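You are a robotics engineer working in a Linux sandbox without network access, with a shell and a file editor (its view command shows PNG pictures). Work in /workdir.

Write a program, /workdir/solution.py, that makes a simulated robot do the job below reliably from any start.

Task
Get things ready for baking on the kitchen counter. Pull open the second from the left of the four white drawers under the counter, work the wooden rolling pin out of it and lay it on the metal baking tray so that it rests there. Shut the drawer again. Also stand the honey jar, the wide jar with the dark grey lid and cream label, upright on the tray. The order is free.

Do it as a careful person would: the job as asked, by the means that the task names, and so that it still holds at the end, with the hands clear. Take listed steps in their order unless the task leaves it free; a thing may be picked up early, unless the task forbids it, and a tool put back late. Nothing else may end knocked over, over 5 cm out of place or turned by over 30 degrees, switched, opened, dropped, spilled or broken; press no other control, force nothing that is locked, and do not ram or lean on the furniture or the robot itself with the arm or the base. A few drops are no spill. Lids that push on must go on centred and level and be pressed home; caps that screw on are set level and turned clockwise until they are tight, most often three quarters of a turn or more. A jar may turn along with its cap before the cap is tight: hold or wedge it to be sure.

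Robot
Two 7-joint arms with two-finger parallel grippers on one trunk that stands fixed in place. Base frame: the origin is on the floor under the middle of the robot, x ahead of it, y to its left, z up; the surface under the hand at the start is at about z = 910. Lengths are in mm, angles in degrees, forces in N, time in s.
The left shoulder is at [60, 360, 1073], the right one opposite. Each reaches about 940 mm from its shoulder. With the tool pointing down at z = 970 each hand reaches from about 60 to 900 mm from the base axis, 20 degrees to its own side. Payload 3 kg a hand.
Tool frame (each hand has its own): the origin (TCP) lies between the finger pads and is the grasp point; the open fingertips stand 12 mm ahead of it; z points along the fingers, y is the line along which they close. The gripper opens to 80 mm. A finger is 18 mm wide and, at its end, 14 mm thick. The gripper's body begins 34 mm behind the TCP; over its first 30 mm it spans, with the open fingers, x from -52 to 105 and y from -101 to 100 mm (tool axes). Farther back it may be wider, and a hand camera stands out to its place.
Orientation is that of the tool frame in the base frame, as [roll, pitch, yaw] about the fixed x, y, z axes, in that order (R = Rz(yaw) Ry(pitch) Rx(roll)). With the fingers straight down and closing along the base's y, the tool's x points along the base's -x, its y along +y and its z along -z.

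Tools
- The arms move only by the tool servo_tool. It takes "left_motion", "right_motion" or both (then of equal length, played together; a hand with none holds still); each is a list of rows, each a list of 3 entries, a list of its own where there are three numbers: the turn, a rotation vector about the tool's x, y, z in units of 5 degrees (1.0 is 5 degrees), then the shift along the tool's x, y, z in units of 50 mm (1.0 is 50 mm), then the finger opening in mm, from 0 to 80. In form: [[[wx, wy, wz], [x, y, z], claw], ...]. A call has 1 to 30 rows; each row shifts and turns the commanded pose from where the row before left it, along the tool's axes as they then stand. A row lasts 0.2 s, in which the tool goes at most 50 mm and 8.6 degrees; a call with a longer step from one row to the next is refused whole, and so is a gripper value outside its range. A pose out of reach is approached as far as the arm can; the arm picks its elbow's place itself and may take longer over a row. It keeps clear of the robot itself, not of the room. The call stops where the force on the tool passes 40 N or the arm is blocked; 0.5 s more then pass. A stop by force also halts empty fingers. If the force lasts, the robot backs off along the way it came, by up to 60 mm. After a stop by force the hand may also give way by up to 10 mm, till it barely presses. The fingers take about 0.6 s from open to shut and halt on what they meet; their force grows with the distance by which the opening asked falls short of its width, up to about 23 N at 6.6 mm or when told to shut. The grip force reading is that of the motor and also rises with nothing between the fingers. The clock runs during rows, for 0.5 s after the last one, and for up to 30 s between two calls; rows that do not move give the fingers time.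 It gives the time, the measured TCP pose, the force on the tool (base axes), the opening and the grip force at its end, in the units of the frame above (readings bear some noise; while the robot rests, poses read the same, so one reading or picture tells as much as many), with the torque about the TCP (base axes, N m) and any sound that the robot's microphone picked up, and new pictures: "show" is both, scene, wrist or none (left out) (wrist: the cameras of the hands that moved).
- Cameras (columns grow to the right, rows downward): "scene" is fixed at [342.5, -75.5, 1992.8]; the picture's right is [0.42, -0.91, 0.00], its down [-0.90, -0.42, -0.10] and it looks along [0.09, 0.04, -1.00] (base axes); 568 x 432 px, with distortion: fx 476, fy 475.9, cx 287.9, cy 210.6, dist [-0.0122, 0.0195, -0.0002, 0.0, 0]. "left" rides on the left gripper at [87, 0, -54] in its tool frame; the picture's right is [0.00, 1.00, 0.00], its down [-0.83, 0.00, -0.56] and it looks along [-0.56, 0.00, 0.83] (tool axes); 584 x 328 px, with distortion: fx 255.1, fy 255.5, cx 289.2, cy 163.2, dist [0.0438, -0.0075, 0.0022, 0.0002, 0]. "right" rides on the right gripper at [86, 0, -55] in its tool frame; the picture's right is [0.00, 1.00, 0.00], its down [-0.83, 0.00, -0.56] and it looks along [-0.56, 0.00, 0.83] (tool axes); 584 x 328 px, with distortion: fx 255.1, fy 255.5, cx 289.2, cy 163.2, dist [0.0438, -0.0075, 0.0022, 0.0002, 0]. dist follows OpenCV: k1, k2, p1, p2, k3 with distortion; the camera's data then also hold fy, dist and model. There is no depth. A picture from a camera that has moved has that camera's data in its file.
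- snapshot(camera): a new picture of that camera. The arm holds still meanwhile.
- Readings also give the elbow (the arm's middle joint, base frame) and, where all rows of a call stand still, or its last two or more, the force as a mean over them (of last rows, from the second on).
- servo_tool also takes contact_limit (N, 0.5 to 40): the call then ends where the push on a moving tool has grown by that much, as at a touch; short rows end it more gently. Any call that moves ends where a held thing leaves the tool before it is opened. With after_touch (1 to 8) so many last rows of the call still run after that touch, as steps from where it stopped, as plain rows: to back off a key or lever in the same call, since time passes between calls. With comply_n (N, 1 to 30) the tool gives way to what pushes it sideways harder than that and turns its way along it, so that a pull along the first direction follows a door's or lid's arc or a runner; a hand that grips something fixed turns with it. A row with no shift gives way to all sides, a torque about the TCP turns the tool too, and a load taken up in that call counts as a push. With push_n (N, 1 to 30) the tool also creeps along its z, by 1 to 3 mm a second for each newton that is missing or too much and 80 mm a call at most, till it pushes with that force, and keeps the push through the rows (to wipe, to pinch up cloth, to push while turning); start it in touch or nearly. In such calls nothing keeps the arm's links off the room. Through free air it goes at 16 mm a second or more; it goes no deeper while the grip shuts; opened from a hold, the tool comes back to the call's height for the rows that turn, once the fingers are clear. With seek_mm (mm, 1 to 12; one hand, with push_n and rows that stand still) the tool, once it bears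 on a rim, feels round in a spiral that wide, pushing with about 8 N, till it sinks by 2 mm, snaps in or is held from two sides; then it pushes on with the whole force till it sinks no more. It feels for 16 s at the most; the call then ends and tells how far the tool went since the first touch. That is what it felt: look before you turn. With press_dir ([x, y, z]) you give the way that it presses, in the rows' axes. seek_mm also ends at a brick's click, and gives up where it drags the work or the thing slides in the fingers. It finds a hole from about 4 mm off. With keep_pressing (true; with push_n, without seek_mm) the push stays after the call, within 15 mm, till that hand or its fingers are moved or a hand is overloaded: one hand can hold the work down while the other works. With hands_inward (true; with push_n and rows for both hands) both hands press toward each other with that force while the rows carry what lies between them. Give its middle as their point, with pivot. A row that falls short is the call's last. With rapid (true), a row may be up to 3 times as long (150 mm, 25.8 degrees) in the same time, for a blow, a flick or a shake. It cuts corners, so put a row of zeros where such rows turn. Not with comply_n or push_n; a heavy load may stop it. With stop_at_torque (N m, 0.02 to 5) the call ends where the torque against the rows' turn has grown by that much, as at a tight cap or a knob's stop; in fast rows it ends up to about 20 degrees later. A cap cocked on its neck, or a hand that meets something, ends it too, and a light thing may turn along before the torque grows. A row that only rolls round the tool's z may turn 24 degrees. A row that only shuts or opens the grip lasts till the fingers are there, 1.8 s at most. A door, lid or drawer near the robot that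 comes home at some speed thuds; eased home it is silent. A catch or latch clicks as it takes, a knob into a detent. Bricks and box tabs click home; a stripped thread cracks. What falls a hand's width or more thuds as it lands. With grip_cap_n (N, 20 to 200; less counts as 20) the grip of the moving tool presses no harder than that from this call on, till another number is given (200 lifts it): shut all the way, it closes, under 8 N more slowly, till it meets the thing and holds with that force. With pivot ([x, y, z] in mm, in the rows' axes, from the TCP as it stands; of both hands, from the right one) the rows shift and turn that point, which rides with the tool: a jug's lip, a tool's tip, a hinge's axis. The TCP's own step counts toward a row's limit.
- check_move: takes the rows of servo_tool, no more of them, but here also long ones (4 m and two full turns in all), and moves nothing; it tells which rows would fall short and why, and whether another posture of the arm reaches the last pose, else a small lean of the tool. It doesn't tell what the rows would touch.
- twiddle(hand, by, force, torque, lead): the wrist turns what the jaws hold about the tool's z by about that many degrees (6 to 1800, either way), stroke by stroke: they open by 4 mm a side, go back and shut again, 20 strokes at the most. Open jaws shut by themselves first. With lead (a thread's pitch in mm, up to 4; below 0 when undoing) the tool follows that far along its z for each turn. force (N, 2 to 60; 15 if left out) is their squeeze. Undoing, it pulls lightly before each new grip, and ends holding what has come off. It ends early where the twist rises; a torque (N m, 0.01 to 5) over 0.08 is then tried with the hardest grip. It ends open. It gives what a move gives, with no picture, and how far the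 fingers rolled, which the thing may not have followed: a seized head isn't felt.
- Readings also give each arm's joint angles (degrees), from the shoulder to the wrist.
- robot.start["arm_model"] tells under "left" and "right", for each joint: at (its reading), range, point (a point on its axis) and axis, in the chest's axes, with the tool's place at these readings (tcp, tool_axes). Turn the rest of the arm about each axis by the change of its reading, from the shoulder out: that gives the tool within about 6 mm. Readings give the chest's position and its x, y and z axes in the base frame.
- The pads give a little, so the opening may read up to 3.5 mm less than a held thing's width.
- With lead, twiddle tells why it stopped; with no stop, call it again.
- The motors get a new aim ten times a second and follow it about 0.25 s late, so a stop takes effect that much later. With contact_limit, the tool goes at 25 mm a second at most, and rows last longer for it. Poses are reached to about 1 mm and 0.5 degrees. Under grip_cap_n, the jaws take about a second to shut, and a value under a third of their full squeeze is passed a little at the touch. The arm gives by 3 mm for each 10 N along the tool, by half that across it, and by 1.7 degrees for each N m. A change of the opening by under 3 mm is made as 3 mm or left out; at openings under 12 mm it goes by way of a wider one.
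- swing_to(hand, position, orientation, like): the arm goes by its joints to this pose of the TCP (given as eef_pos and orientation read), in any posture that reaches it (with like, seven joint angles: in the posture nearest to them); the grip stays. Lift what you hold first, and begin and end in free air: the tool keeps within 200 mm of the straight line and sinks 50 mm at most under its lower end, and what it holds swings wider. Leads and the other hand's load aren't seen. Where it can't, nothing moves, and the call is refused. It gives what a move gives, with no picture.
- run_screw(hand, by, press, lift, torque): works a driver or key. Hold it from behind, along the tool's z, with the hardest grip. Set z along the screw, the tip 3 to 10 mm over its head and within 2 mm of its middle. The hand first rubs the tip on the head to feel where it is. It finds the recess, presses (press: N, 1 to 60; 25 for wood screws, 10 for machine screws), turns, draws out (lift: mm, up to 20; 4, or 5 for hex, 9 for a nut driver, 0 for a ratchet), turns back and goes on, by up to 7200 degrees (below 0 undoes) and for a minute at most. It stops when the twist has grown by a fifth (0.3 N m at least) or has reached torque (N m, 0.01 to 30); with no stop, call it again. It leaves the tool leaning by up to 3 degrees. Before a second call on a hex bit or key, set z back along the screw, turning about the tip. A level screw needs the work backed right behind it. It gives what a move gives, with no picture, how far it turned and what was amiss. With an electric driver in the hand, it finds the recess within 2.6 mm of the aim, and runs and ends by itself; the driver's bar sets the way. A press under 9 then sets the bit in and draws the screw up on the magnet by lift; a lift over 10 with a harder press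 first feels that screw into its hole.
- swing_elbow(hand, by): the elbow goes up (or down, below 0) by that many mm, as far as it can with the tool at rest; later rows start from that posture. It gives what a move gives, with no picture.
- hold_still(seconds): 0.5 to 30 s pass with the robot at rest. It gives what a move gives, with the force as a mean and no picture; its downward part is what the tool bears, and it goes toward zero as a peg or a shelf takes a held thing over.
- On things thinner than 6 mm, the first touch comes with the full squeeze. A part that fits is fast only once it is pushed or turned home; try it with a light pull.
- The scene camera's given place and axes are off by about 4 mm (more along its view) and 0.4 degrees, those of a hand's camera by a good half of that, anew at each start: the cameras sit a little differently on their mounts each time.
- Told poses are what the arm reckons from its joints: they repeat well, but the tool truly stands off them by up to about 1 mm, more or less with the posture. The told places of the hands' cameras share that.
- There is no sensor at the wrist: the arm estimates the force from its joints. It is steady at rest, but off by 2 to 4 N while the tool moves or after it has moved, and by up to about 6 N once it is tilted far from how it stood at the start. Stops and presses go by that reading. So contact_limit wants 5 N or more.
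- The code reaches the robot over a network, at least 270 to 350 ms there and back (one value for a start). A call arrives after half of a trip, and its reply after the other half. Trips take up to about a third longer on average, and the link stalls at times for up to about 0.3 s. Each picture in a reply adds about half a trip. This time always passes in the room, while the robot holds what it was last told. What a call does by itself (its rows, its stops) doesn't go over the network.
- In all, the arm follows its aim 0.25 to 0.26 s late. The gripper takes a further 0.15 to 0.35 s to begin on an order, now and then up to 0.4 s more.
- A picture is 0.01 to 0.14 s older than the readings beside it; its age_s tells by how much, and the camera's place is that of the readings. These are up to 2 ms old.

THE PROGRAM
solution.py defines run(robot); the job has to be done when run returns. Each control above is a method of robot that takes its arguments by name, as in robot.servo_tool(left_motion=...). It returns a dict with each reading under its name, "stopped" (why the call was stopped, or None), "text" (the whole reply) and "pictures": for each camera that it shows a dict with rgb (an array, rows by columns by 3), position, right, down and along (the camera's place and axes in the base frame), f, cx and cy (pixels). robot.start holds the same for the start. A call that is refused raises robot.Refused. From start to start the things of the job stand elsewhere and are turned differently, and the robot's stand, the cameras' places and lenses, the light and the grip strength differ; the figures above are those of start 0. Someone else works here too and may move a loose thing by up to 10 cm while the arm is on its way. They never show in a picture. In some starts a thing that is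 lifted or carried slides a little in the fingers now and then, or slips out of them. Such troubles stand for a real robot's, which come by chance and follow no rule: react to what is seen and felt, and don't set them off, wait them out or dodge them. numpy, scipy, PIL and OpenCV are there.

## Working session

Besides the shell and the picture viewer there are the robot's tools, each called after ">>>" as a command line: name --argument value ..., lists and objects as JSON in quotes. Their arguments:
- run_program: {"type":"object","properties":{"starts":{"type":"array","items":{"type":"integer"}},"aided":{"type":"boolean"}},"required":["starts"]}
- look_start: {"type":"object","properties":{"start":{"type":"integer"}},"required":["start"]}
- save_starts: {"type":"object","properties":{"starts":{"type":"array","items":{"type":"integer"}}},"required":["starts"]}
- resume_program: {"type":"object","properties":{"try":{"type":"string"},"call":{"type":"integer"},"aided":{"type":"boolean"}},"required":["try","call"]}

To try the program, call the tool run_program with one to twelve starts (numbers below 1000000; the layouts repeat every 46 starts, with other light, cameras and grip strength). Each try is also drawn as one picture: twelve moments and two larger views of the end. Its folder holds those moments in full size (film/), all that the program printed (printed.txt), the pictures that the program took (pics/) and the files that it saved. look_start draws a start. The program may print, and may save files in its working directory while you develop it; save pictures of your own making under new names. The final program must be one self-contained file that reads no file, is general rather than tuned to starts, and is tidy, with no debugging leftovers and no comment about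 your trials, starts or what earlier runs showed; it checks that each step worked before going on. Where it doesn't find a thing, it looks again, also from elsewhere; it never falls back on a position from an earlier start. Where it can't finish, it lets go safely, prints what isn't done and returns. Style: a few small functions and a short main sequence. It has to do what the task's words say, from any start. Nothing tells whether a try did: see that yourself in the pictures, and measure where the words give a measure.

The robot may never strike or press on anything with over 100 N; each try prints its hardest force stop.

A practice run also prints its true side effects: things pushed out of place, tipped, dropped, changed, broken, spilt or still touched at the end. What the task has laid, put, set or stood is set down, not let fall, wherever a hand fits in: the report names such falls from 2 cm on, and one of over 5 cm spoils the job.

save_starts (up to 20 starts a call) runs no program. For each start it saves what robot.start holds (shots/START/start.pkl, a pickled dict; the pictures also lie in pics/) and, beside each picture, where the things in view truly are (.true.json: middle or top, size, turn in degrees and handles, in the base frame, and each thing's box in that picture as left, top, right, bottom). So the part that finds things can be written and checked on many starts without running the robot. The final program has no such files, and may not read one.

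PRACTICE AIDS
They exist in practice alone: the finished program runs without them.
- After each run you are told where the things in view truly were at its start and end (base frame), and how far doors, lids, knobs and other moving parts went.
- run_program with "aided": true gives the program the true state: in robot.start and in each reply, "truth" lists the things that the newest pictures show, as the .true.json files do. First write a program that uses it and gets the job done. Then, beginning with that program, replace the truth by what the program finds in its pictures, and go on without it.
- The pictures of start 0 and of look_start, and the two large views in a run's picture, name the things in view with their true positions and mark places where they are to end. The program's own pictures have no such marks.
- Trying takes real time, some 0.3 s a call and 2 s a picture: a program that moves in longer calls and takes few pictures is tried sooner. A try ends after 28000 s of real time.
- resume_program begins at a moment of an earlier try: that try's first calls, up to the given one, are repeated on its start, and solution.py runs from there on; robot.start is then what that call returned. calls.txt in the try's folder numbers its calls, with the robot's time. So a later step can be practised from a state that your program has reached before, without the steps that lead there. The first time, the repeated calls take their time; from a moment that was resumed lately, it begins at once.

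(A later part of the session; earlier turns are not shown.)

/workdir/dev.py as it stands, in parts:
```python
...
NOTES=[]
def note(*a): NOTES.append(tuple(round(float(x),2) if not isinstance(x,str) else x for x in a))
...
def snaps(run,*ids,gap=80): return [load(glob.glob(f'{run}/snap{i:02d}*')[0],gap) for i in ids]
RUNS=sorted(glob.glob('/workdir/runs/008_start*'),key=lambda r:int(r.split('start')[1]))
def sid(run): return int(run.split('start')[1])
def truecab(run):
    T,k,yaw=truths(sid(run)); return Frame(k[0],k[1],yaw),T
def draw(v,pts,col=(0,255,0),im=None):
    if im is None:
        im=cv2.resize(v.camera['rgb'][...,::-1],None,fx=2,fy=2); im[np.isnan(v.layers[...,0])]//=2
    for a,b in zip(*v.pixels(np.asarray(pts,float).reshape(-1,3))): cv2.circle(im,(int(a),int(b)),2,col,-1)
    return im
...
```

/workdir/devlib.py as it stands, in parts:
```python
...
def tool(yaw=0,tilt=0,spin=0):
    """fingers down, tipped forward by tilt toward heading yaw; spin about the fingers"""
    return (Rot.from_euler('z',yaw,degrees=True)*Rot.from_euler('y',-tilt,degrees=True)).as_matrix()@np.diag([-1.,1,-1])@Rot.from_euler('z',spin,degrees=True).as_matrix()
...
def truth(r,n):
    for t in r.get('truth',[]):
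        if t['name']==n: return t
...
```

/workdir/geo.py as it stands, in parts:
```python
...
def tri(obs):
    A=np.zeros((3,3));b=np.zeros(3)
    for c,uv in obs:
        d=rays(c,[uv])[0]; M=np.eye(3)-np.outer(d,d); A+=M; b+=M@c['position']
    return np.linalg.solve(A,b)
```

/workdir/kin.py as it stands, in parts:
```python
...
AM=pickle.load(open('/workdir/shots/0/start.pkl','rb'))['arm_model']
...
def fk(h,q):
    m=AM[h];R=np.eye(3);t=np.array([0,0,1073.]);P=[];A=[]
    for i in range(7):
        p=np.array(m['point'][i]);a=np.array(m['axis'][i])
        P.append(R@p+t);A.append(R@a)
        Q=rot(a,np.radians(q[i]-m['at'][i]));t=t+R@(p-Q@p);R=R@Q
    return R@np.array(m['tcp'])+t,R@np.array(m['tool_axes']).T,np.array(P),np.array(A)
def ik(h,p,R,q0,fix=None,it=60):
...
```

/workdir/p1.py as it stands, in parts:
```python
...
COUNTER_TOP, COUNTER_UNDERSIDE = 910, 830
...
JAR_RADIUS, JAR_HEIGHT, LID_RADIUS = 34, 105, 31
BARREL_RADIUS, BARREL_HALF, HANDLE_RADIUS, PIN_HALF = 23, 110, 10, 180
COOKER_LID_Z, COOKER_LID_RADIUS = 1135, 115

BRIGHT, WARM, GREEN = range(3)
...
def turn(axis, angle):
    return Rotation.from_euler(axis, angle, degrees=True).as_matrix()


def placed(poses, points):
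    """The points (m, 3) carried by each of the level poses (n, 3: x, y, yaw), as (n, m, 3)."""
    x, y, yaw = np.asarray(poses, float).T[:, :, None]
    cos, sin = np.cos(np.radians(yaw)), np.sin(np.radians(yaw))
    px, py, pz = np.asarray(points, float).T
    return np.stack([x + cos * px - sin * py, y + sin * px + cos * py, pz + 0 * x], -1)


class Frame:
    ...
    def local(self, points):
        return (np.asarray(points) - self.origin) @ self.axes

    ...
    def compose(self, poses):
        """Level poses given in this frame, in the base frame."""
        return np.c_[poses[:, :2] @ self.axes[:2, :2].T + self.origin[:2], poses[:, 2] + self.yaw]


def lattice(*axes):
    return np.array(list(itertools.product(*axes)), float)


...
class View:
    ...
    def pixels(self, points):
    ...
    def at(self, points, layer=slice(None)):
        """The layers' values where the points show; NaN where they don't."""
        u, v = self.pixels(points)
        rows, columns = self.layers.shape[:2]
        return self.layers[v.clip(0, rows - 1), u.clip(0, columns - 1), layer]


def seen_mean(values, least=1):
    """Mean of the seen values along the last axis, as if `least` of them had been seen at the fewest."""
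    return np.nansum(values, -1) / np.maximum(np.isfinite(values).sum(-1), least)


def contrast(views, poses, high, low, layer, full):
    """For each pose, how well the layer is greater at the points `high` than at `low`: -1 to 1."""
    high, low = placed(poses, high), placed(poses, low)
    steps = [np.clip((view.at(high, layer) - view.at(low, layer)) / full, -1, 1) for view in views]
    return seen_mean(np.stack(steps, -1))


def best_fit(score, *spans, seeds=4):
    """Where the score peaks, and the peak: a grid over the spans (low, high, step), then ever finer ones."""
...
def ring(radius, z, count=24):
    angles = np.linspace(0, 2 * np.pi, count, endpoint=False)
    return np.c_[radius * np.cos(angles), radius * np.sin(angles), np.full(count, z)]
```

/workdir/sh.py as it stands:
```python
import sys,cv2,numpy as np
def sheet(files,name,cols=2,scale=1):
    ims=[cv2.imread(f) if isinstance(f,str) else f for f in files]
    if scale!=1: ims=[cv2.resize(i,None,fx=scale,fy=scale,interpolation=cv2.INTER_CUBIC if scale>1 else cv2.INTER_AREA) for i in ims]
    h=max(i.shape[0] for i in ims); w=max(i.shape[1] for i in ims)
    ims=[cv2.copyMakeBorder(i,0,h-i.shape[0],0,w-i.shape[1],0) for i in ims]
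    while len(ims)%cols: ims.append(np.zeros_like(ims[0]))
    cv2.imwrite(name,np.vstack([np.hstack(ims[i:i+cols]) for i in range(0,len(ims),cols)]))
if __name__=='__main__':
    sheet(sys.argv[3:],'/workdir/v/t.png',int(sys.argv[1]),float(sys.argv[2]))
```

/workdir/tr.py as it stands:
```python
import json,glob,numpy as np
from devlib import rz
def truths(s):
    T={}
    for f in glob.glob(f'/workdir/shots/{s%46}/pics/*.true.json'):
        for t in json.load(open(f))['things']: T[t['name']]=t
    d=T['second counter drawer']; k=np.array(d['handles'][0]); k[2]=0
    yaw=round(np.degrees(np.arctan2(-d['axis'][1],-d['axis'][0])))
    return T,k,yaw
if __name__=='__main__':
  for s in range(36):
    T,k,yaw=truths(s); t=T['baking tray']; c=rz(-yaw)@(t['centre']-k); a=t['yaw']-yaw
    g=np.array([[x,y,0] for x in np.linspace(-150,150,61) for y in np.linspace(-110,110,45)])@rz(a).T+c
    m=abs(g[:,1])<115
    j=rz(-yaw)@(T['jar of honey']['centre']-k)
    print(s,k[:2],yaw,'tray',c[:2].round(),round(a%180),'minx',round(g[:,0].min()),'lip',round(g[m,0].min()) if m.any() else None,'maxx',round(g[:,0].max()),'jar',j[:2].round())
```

View /workdir/v/t.png

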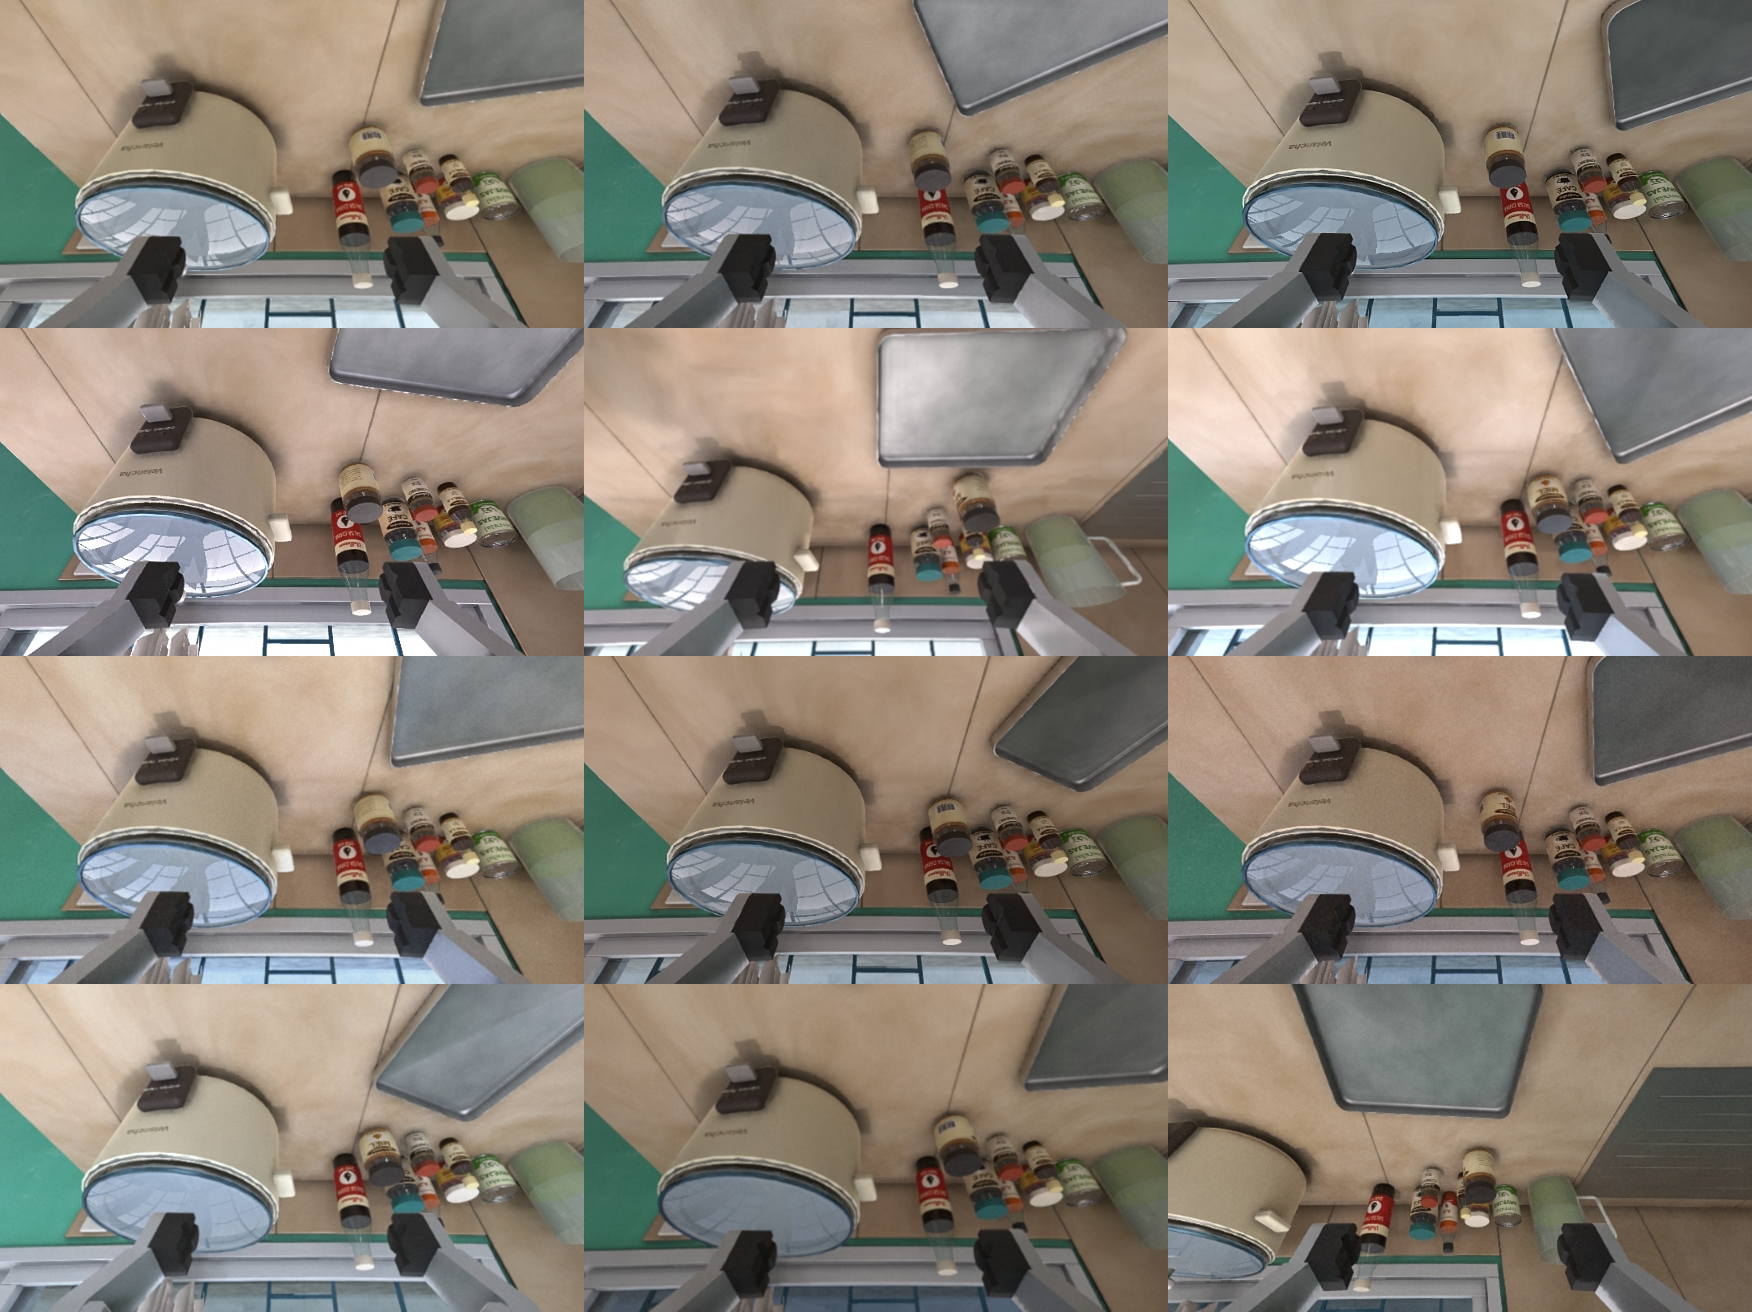

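```bash
cd /workdir; cat > t5.py <<'E'
from dev import *
from sh import sheet
ims=[]
for run in RUNS[:6]:
    K,T=truecab(run); j=np.array(T['jar of honey']['centre'])
    for v in snaps(run,6,7):
        P=np.array([[j[0],j[1],0]])
        im=cv2.resize(v.camera['rgb'][...,::-1],None,fx=2,fy=2,interpolation=cv2.INTER_CUBIC)
        for r,z,c in ((31,1015,(0,255,0)),(31,1000,(0,0,255)),(34,980,(255,0,0)),(34,915,(255,255,0))):
            u,w=v.pixels(placed(P,ring(r,z))[0])
            for a,b in zip(u,w): cv2.circle(im,(int(a),int(b)),1,c,-1)
        u,w=v.pixels(j*[1,1,0]+[0,0,1000]); ims.append(im[max(0,w-160):w+200,u-170:u+170])
sheet(ims,'v/t.png',6,1)
from geo import tri
E
python t5.py
```

```text
(no output)
```

View /workdir/v/t.png

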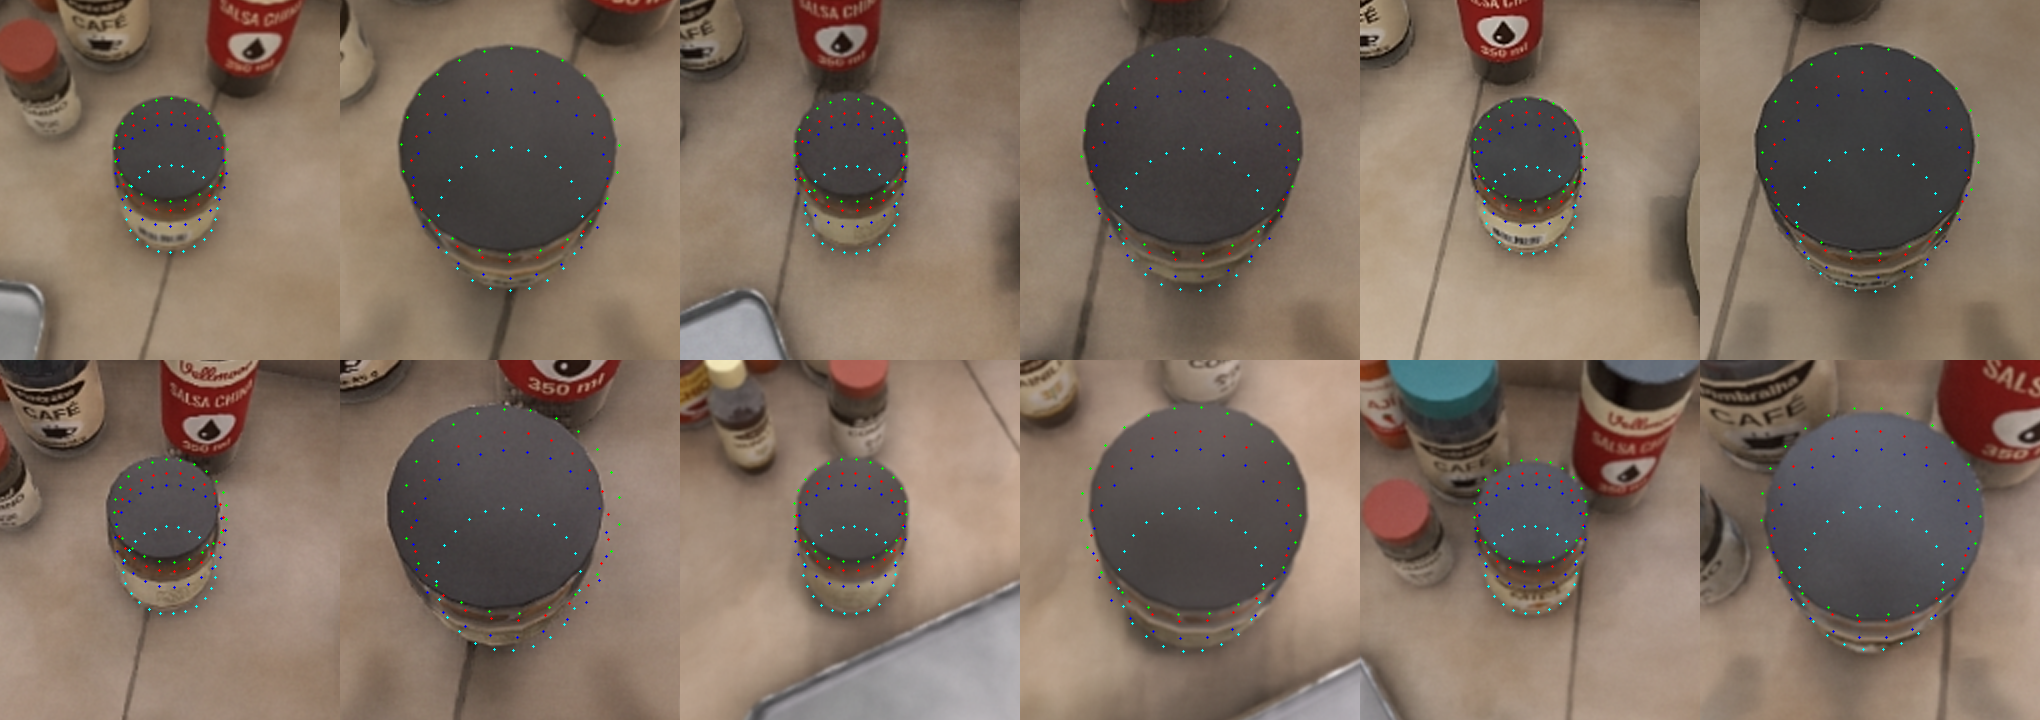

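```bash
cd /workdir; cat >> p1.py <<'E'


def ramp(values, low, high):
    return np.clip((values - low) / (high - low), 0, 1)


def wood_colour(view, cabinet):
    counter = lattice(np.arange(20, 480, 20), np.arange(-450, 200, 20), [COUNTER_TOP])
    return np.nanmedian(view.at(counter @ cabinet.axes.T + cabinet.origin), 0)


def jar_score(view, wood, spots, width):
    """A dark grey disc at the lid's height with a sharp rim, over a warm-coloured body."""
    poses = np.c_[spots, np.degrees(np.arctan2(*(view.eye[:2] - spots).T[::-1]))]
    top = COUNTER_TOP + JAR_HEIGHT
    lid = view.at(placed(poses, np.r_[ring(LID_RADIUS - 7, top, 12), ring(10, top, 4)])) - wood
    grey = (ramp(-lid[..., BRIGHT], .1, .3) * ramp(-lid[..., WARM], .04, .12) * ramp(lid[..., WARM], -.7, -.5)
            * ramp(-abs(lid[..., GREEN] + .04), -.12, -.06))
    step = view.at(placed(poses, ring(LID_RADIUS + width, top))) - view.at(placed(poses, ring(LID_RADIUS - width, top)))
    rim = np.tanh(abs(step[..., BRIGHT]) / .5 + step[..., WARM] / .2)
    side = lattice([JAR_RADIUS - 3], [-14, 0, 14], COUNTER_TOP + np.array([30, 50, 70]))
    body = ramp(view.at(placed(poses, side), WARM) - wood[WARM], -.12, -.02)
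    return grey.mean(1) * rim.mean(1) * seen_mean(body)


def find_jar(views, cabinet, near=None):
    """Where the honey jar stands (x, y): anywhere on the counter, or within a hand's width or so of `near`."""
    woods = [wood_colour(view, cabinet) for view in views]

    def score(spots, width):
        spots = spots @ cabinet.axes[:2, :2].T + cabinet.origin[:2]
        return seen_mean(np.stack([jar_score(*pair, spots, width) for pair in zip(views, woods)], -1), min(2, len(views)))
    spans = [(20, 520, 6), (-600, 350, 6)] if near is None else [(c - 130, c + 130, 5) for c in cabinet.local([*near, 0])[:2]]
    rough, value = best_fit(lambda spots: score(spots, 5), *spans)
    spot, _ = best_fit(lambda spots: score(spots, 1.5), *[(c - 6, c + 6, 1) for c in rough])
    note('jar', value)
    return cabinet(*spot)[:2] if value > .3 else None


def find_cooker(views, cabinet):
    """The middle (x, y) of the rice cooker, by its bluish glass lid in a cream rim."""
    def score(spots):
        poses = cabinet.compose(np.c_[spots, np.zeros(len(spots))])
        rim = contrast(views, poses, ring(COOKER_LID_RADIUS + 25, COOKER_LID_Z - 15), ring(COOKER_LID_RADIUS - 20, COOKER_LID_Z), WARM, .4)
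        return rim.mean(1)
    spot, value = best_fit(score, (100, 520, 12), (-800, 500, 12))
    note('cooker', value)
    return cabinet(*spot)[:2] if value > .4 else None
E
cat > t6.py <<'E'
from dev import *
import time,warnings; warnings.simplefilter('ignore')
for run in RUNS:
    K,T=truecab(run); NOTES.clear(); t0=time.time(); j=np.array(T['jar of honey']['centre'])[:2]
    e=lambda p: None if p is None else (p-j)@K.axes[:2,:2]
    out=[e(find_jar(snaps(run,*ids),K)) for ids in ((2,3),(3,4),(2,3,4),(3,))]+[e(find_jar(snaps(run,i),K,j+[40,30])) for i in (6,7)]
    c=[find_cooker(snaps(run,*ids),K) for ids in ((3,),(3,4))]
    print(sid(run),*out,*[None if x is None else K.local([*x,0])[:2].round() for x in c],[n[1] for n in NOTES],round(time.time()-t0,1))
E
python t6.py
```

```text
3 [-6.3 -3.5] [-5.6 -2.9] [-5.6 -2.9] [-6.3 -3.5] [1.  1.2] [0.1 1. ] None [ 338. -566.] [0.42, 0.81, 0.81, 0.83, 0.91, 0.98, 0.3, 0.46] 1.0
4 [-2.9  0.5] [-1.8  0. ] [-1.8  0. ] [-2.9  0.5] [4.2 0.1] [ 3.1 -0.4] None [ 340. -566.] [0.44, 0.89, 0.89, 0.87, 0.96, 0.97, 0.3, 0.47] 1.0
6 [-7.9 -0.4] [-7.5 -0.9] [-7.5 -0.9] [-7.9 -0.4] [1.1 3. ] [-0.1  2.2] None [ 326. -558.] [0.41, 0.81, 0.81, 0.82, 0.94, 0.99, 0.3, 0.46] 0.9
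9 [-5.  -0.6] [-5.1 -2.9] [-5.1 -2.9] [-5.  -0.6] [1.5 4.6] [0.  4.9] None [ 334. -562.] [0.48, 0.96, 0.96, 0.95, 0.96, 0.97, 0.3, 0.44] 0.9
10 [-6. -0.] [-5.5 -0.5] [-5.6 -0.5] [-5.2 -0.5] [-1.2 -0.5] [ 0.2 -2.8] None None [0.89, 0.85, 0.85, 0.91, 0.93, 0.95, 0.3, 0.35] 0.9
15 [ 0.  -2.6] [ 1.8 -2.1] [ 1.7 -2.1] [ 0.3 -3.4] [-1.6 -1.5] [-1.5 -1.1] None [ 344. -569.] [0.98, 0.96, 0.97, 0.97, 0.98, 0.95, 0.3, 0.52] 0.9
17 [-4.2  0.9] [-3.3 -0.1] [-3.3  0.8] [-4.2  0. ] [-0.8 -1.1] [-0.7 -0.8] None [ 334. -560.] [0.99, 0.99, 0.99, 0.99, 0.99, 0.99, 0.29, 0.47] 0.9
26 [-0.1  4.8] [-1.1  4. ] [-1.1  4. ] [-0.1  4.8] [ 3.1 -5.4] [ 1.9 -4.4] None [ 344. -564.] [0.45, 0.83, 0.83, 0.89, 0.94, 0.99, 0.3, 0.5] 0.9
28 [-0.5 -3.5] [-2.1 -4.5] [-2.1 -4.5] [-0.5 -3.5] [-2.1  0.6] [-1.9  0.1] None [ 345. -571.] [0.49, 0.98, 0.98, 0.98, 0.99, 0.99, 0.31, 0.49] 0.9
29 [-11.    1.3] [-10.3  -2.3] [-10.4  -2. ] [-10.6   0.2] [-0.5 -2.4] [ 1. -2.] None [ 331. -557.] [0.73, 0.76, 0.7, 0.81, 0.95, 0.96, 0.3, 0.41] 0.9
33 [ 2.1 -0.7] [ 2.2 -0.1] [ 2.2 -0.1] [ 2.1 -0.7] [-4.2 -3.1] [-4.  -2.6] None [ 350. -572.] [0.46, 0.85, 0.85, 0.92, 0.96, 0.99, 0.3, 0.53] 0.9
47 [-3.5 -1.9] [-5.5 -1.9] [-4.5 -2.4] [-3.6 -2.1] [-1.7  0.5] [-1.5  0.3] [ 466. -136.] [ 465. -138.] [0.83, 0.82, 0.81, 0.85, 0.99, 0.98, 0.49, 0.44] 0.9
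```

```bash
cd /workdir; cat > t7.py <<'E'
from dev import *
from geo import tri
from sh import sheet
run=RUNS[0]; K,T=truecab(run)
v3,v4,v6=snaps(run,3,4,6)
print(K.local(tri([(v3.camera,(130,202)),(v4.camera,(281,199)),(v6.camera,(476,158))])))
print(T['rice cooker'],T['rice cooker pot'])
ims=[]
for v in (v3,v4,v6):
    im=None
    c=K(372,-603); P=[[c[0],c[1],0]]
    im=draw(v,placed(P,ring(125,1115,48)),(0,255,0)); draw(v,placed(P,ring(130,1100,48)),(0,0,255),im); draw(v,placed(P,ring(125,915,48)),(255,0,0),im)
    draw(v,placed([[*K.origin[:2],K.yaw]],lattice([342,402],[-448,-470],[1060,1075])),(0,255,255),im)
    ims.append(im)
sheet(ims,'v/t.png',2,.8)
E
python t7.py
```

```text
[ 351.6 -463.7 1064.2]Traceback (most recent call last):
  File "/workdir/t7.py", line 7, in <module>
    print(T['rice cooker'],T['rice cooker pot'])
          ~^^^^^^^^^^^^^^^
KeyError: 'rice cooker'
```

View /workdir/v/t.png

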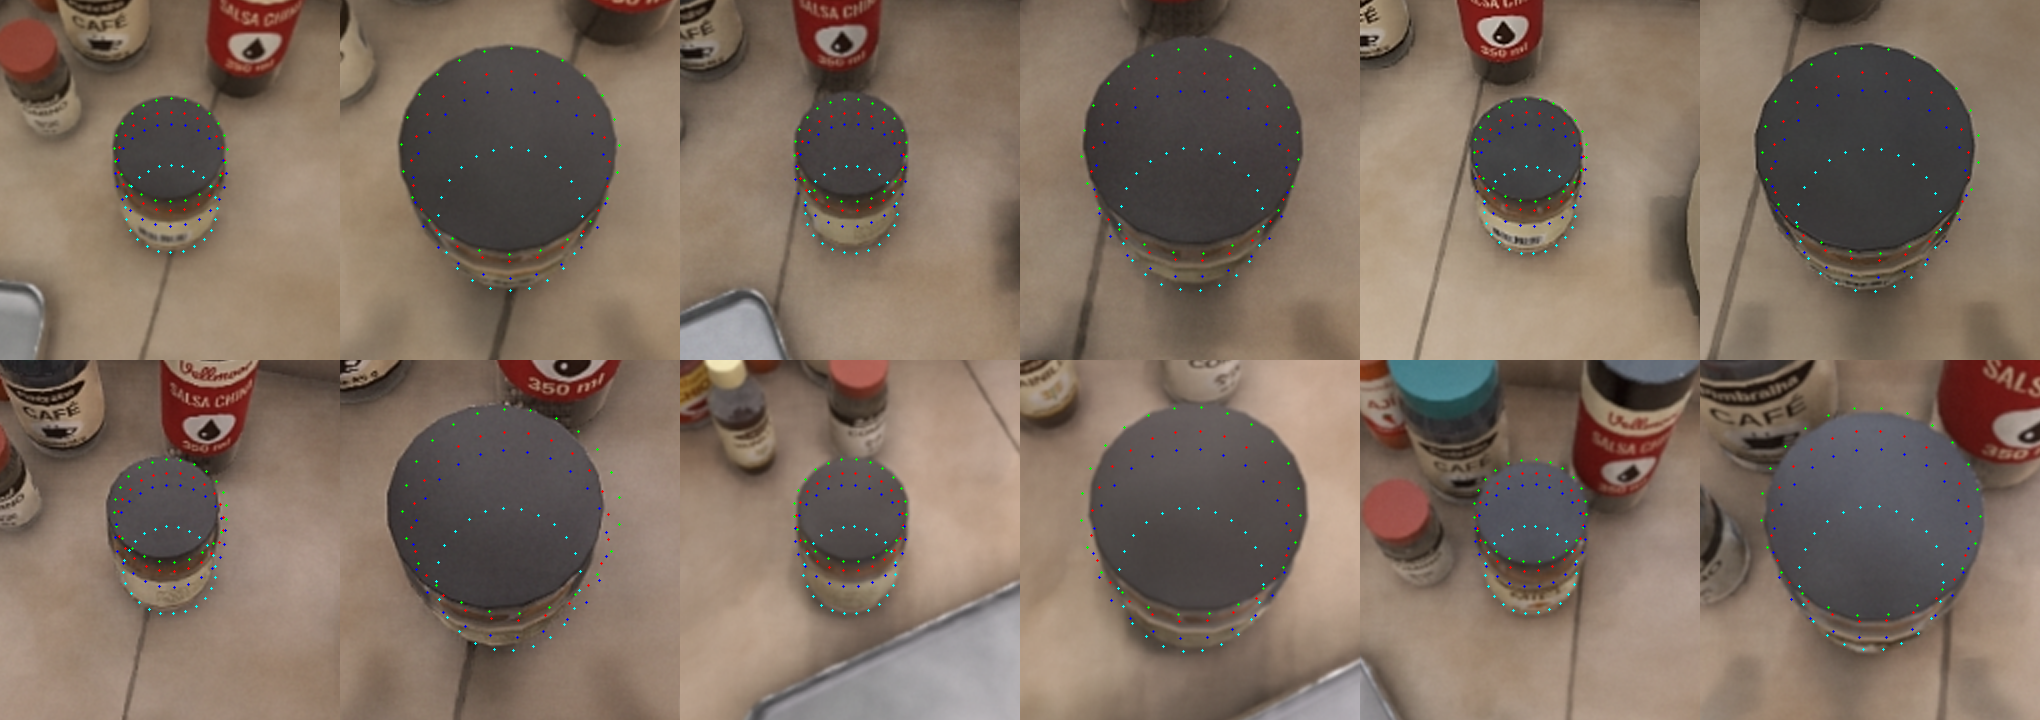

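```bash
cd /workdir; sed -i "s/^print(T\['rice cooker'\].*/print(truths(0)[0]['rice cooker'],truths(0)[0]['rice cooker pot'])/" t7.py; python t7.py
```

```text
[ 351.6 -463.7 1064.2]
{'name': 'rice cooker', 'centre': [834.0, -441.0, 1005.0], 'size': [316.0, 280.0, 190.0], 'yaw': -82.0, 'tilt': 0, 'foot_top_z': [910.0, 1100.0]} {'name': 'rice cooker pot', 'centre': [840.0, -440.0, 1033.0], 'size': [252.0, 252.0, 161.0], 'yaw': -90.0, 'tilt': 0, 'foot_top_z': [952.0, 1113.0]}
```

View /workdir/v/t.png

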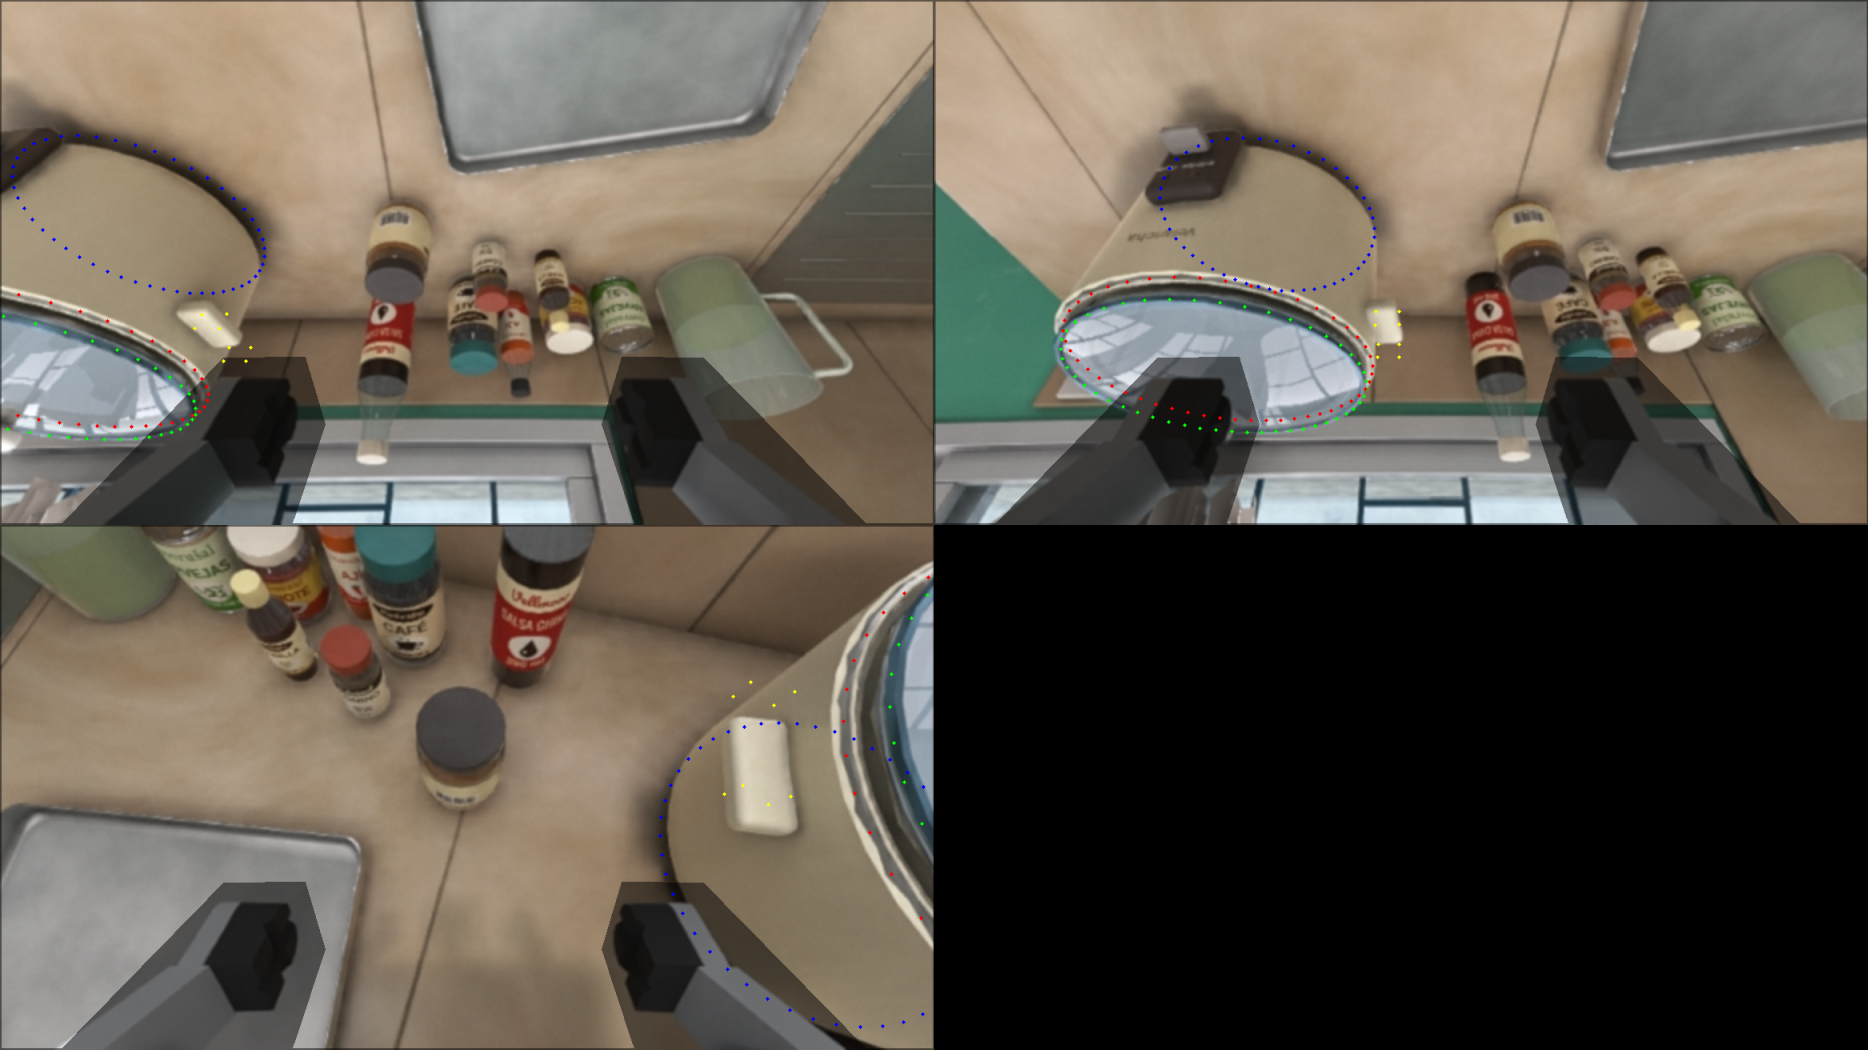

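```bash
cd /workdir; python - <<'E'
import re
s=open('p1.py').read()
s=s.replace('COOKER_LID_Z, COOKER_LID_RADIUS = 1135, 115','COOKER_LID_Z, COOKER_LID_RADIUS, COOKER_RADIUS = 1115, 125, 157')
i=s.index('def find_cooker')
s=s[:i]+'''def find_cooker(views, cabinet):
    """The middle (x, y) of the rice cooker, by its bluish glass lid in a cream rim."""
    woods = [wood_colour(view, cabinet) for view in views]
    inner, outer = ring(COOKER_LID_RADIUS - 15, COOKER_LID_Z + 4), ring(COOKER_LID_RADIUS + 15, COOKER_LID_Z - 15)

    def score(spots):
        poses = cabinet.compose(np.c_[spots, np.zeros(len(spots))])
        lid = np.concatenate([view.at(placed(poses, inner * [.7, .7, 1])) - wood for view, wood in zip(views, woods)], 1)
        blue = ramp(-lid[..., WARM], .2, .35) * ramp(-abs(lid[..., GREEN]), -.12, -.06)
        return seen_mean(blue, 12) * contrast(views, poses, outer, inner, WARM, .4).mean(1)
    spot, value = best_fit(score, (100, 520, 10), (-800, 500, 10))
    note('cooker', value)
    return cabinet(*spot)[:2] if value > .25 else None
'''
open('p1.py','w').write(s)
E
python t6.py | cut -d']' -f7-; cat > t8.py <<'E'
from kin import *
from tr import truths
from devlib import rz
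np.set_printoptions(precision=0,suppress=True,linewidth=150)
for s in (35,11,31,13,15):
    T,k,yaw=truths(s); j=np.array(T['jar of honey']['centre']); j[2]=1005
    for tilt in (44,52,60,66):
        q=np.array([0,10,0,100,0,20,-180.]); ok=[]
        for hd in range(10,-61,-3):
            R=tool(hd,tilt,180); q2=ik('right',j,R,q,it=150)
            if q2 is None: break
            q=q2; ok.append(hd)
        print(s,tilt,ok[-1:] ,q,fk('right',q)[2][4])
print(AM['right']['range'])
E
python t8.py
```

```text
 None [ 366. -590.] [0.42, 0.81, 0.81, 0.83, 0.91, 0.98, 0.22, 0.52] 1.0
 None [ 360. -586.] [0.44, 0.89, 0.89, 0.87, 0.96, 0.97, 0.21, 0.5] 1.0
 None [ 368. -592.] [0.41, 0.81, 0.81, 0.82, 0.94, 0.99, 0.24, 0.54] 0.9
 None [ 365. -589.] [0.48, 0.96, 0.96, 0.95, 0.96, 0.97, 0.21, 0.44] 1.0
 None [ 358. -579.] [0.89, 0.85, 0.85, 0.91, 0.93, 0.95, 0.19, 0.34] 0.9
 None [ 371. -591.] [0.98, 0.96, 0.97, 0.97, 0.98, 0.95, 0.21, 0.49] 0.9
 None [ 367. -590.] [0.99, 0.99, 0.99, 0.99, 0.99, 0.99, 0.21, 0.51] 0.9
 None [ 376. -592.] [0.45, 0.83, 0.83, 0.89, 0.94, 0.99, 0.22, 0.54] 0.9
 None [ 370. -594.] [0.49, 0.98, 0.98, 0.98, 0.99, 0.99, 0.23, 0.53] 0.9
 None [ 360. -585.] [0.73, 0.76, 0.7, 0.81, 0.95, 0.96, 0.21, 0.48] 1.0
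 None [ 369. -588.] [0.46, 0.85, 0.85, 0.92, 0.96, 0.99, 0.21, 0.52] 0.9
 [ 511. -144.] [ 374. -584.] [0.83, 0.82, 0.81, 0.85, 0.99, 0.98, 0.3, 0.33] 0.9
35 44 [-29] [  19.   70.  -27.   34.   -6.   45. -131.] [ 764. -223. 1114.]
35 52 [-35] [  27.   72.  -45.   39.   -1.   41. -121.] [ 758. -206. 1097.]
35 60 [-41] [  31.   82.  -66.   34.   12.   45. -113.] [ 756. -186. 1078.]
35 66 [-41] [  36.   88.  -81.   41.   24.   41. -113.] [ 751. -182. 1058.]
11 44 [-32] [  24.   69.  -29.   35.   -9.   49. -123.] [ 750. -171. 1120.]
11 52 [-38] [  31.   73.  -46.   37.   -3.   48. -115.] [ 745. -152. 1104.]
11 60 [-41] [  37.   80.  -66.   39.   10.   47. -111.] [ 740. -137. 1082.]
11 66 [-44] [  37.   88.  -82.   33.   21.   51. -107.] [ 739. -125. 1066.]
31 44 [-23] [  17.   74.  -26.   27.   -3.   45. -138.] [ 765. -222. 1109.]
31 52 [-32] [  23.   75.  -40.   30.   -3.   43. -123.] [ 761. -203. 1095.]
31 60 [-35] [  32.   79.  -61.   38.    9.   38. -117.] [ 756. -192. 1074.]
31 66 [-38] [  34.   87.  -78.   36.   21.   40. -113.] [ 754. -181. 1058.]
13 44 [-14] [  16.   70.  -16.   34.   -8.   38. -146.] [ 765. -231. 1103.]
13 52 [-26] [  23.   73.  -36.   35.   -5.   37. -127.] [ 761. -208. 1090.]
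13 60 [-32] [  30.   79.  -57.   36.    6.   37. -118.] [ 757. -191. 1073.]
13 66 [-35] [  32.   86.  -74.   34.   18.   38. -114.] [ 755. -180. 1057.]
15 44 [-2] [   8.   73.   -5.   28.   -4.   36. -167.] [ 774. -273. 1094.]
15 52 [-20] [  18.   73.  -30.   34.   -4.   32. -137.] [ 769. -247. 1082.]
15 60 [-29] [  24.   80.  -52.   31.    4.   34. -122.] [ 766. -227. 1068.]
15 66 [-32] [  28.   86.  -70.   32.   15.   34. -117.] [ 764. -218. 1053.]
[[-164.0, 164.0], [-99.0, 99.0], [-164.0, 164.0], [6.0, 174.0], [-164.0, 164.0], [-33.0, 179.0], [-209.0, 119.0]]
```

```bash
cd /workdir; cat > t9.py <<'E'
from dev import *
from sh import sheet
ims=[]
for run in RUNS:
  for v in snaps(run,11,12):
    K,T=truecab(run); p=v.truth['rolling pin']; c=np.array(p['centre']); a=(p['yaw']-K.yaw)%180-90+K.yaw
    e=turn('z',a)[:,0]; n=np.cross(v.eye-c,e); n/=np.linalg.norm(n)
    s=np.arange(-210,210,1.)[:,None,None]; t=np.arange(-60,60,.8)[None,:,None]
    L=v.at(c+s*e+t*n); B=L[...,0]-np.nanmedian(L[...,0])
    im=np.nan_to_num(np.clip(128+B*220,0,255)).astype(np.uint8); im=cv2.cvtColor(im,cv2.COLOR_GRAY2BGR)
    for y in (30,100,320,390): im[y,:8]=(0,255,255)
    for x in (75-29,75+29): im[:8,x]=(0,255,255)
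    ims.append(im)
sheet(ims,'v/t.png',12,1)
E
python t9.py
```

```text
(no output)
```

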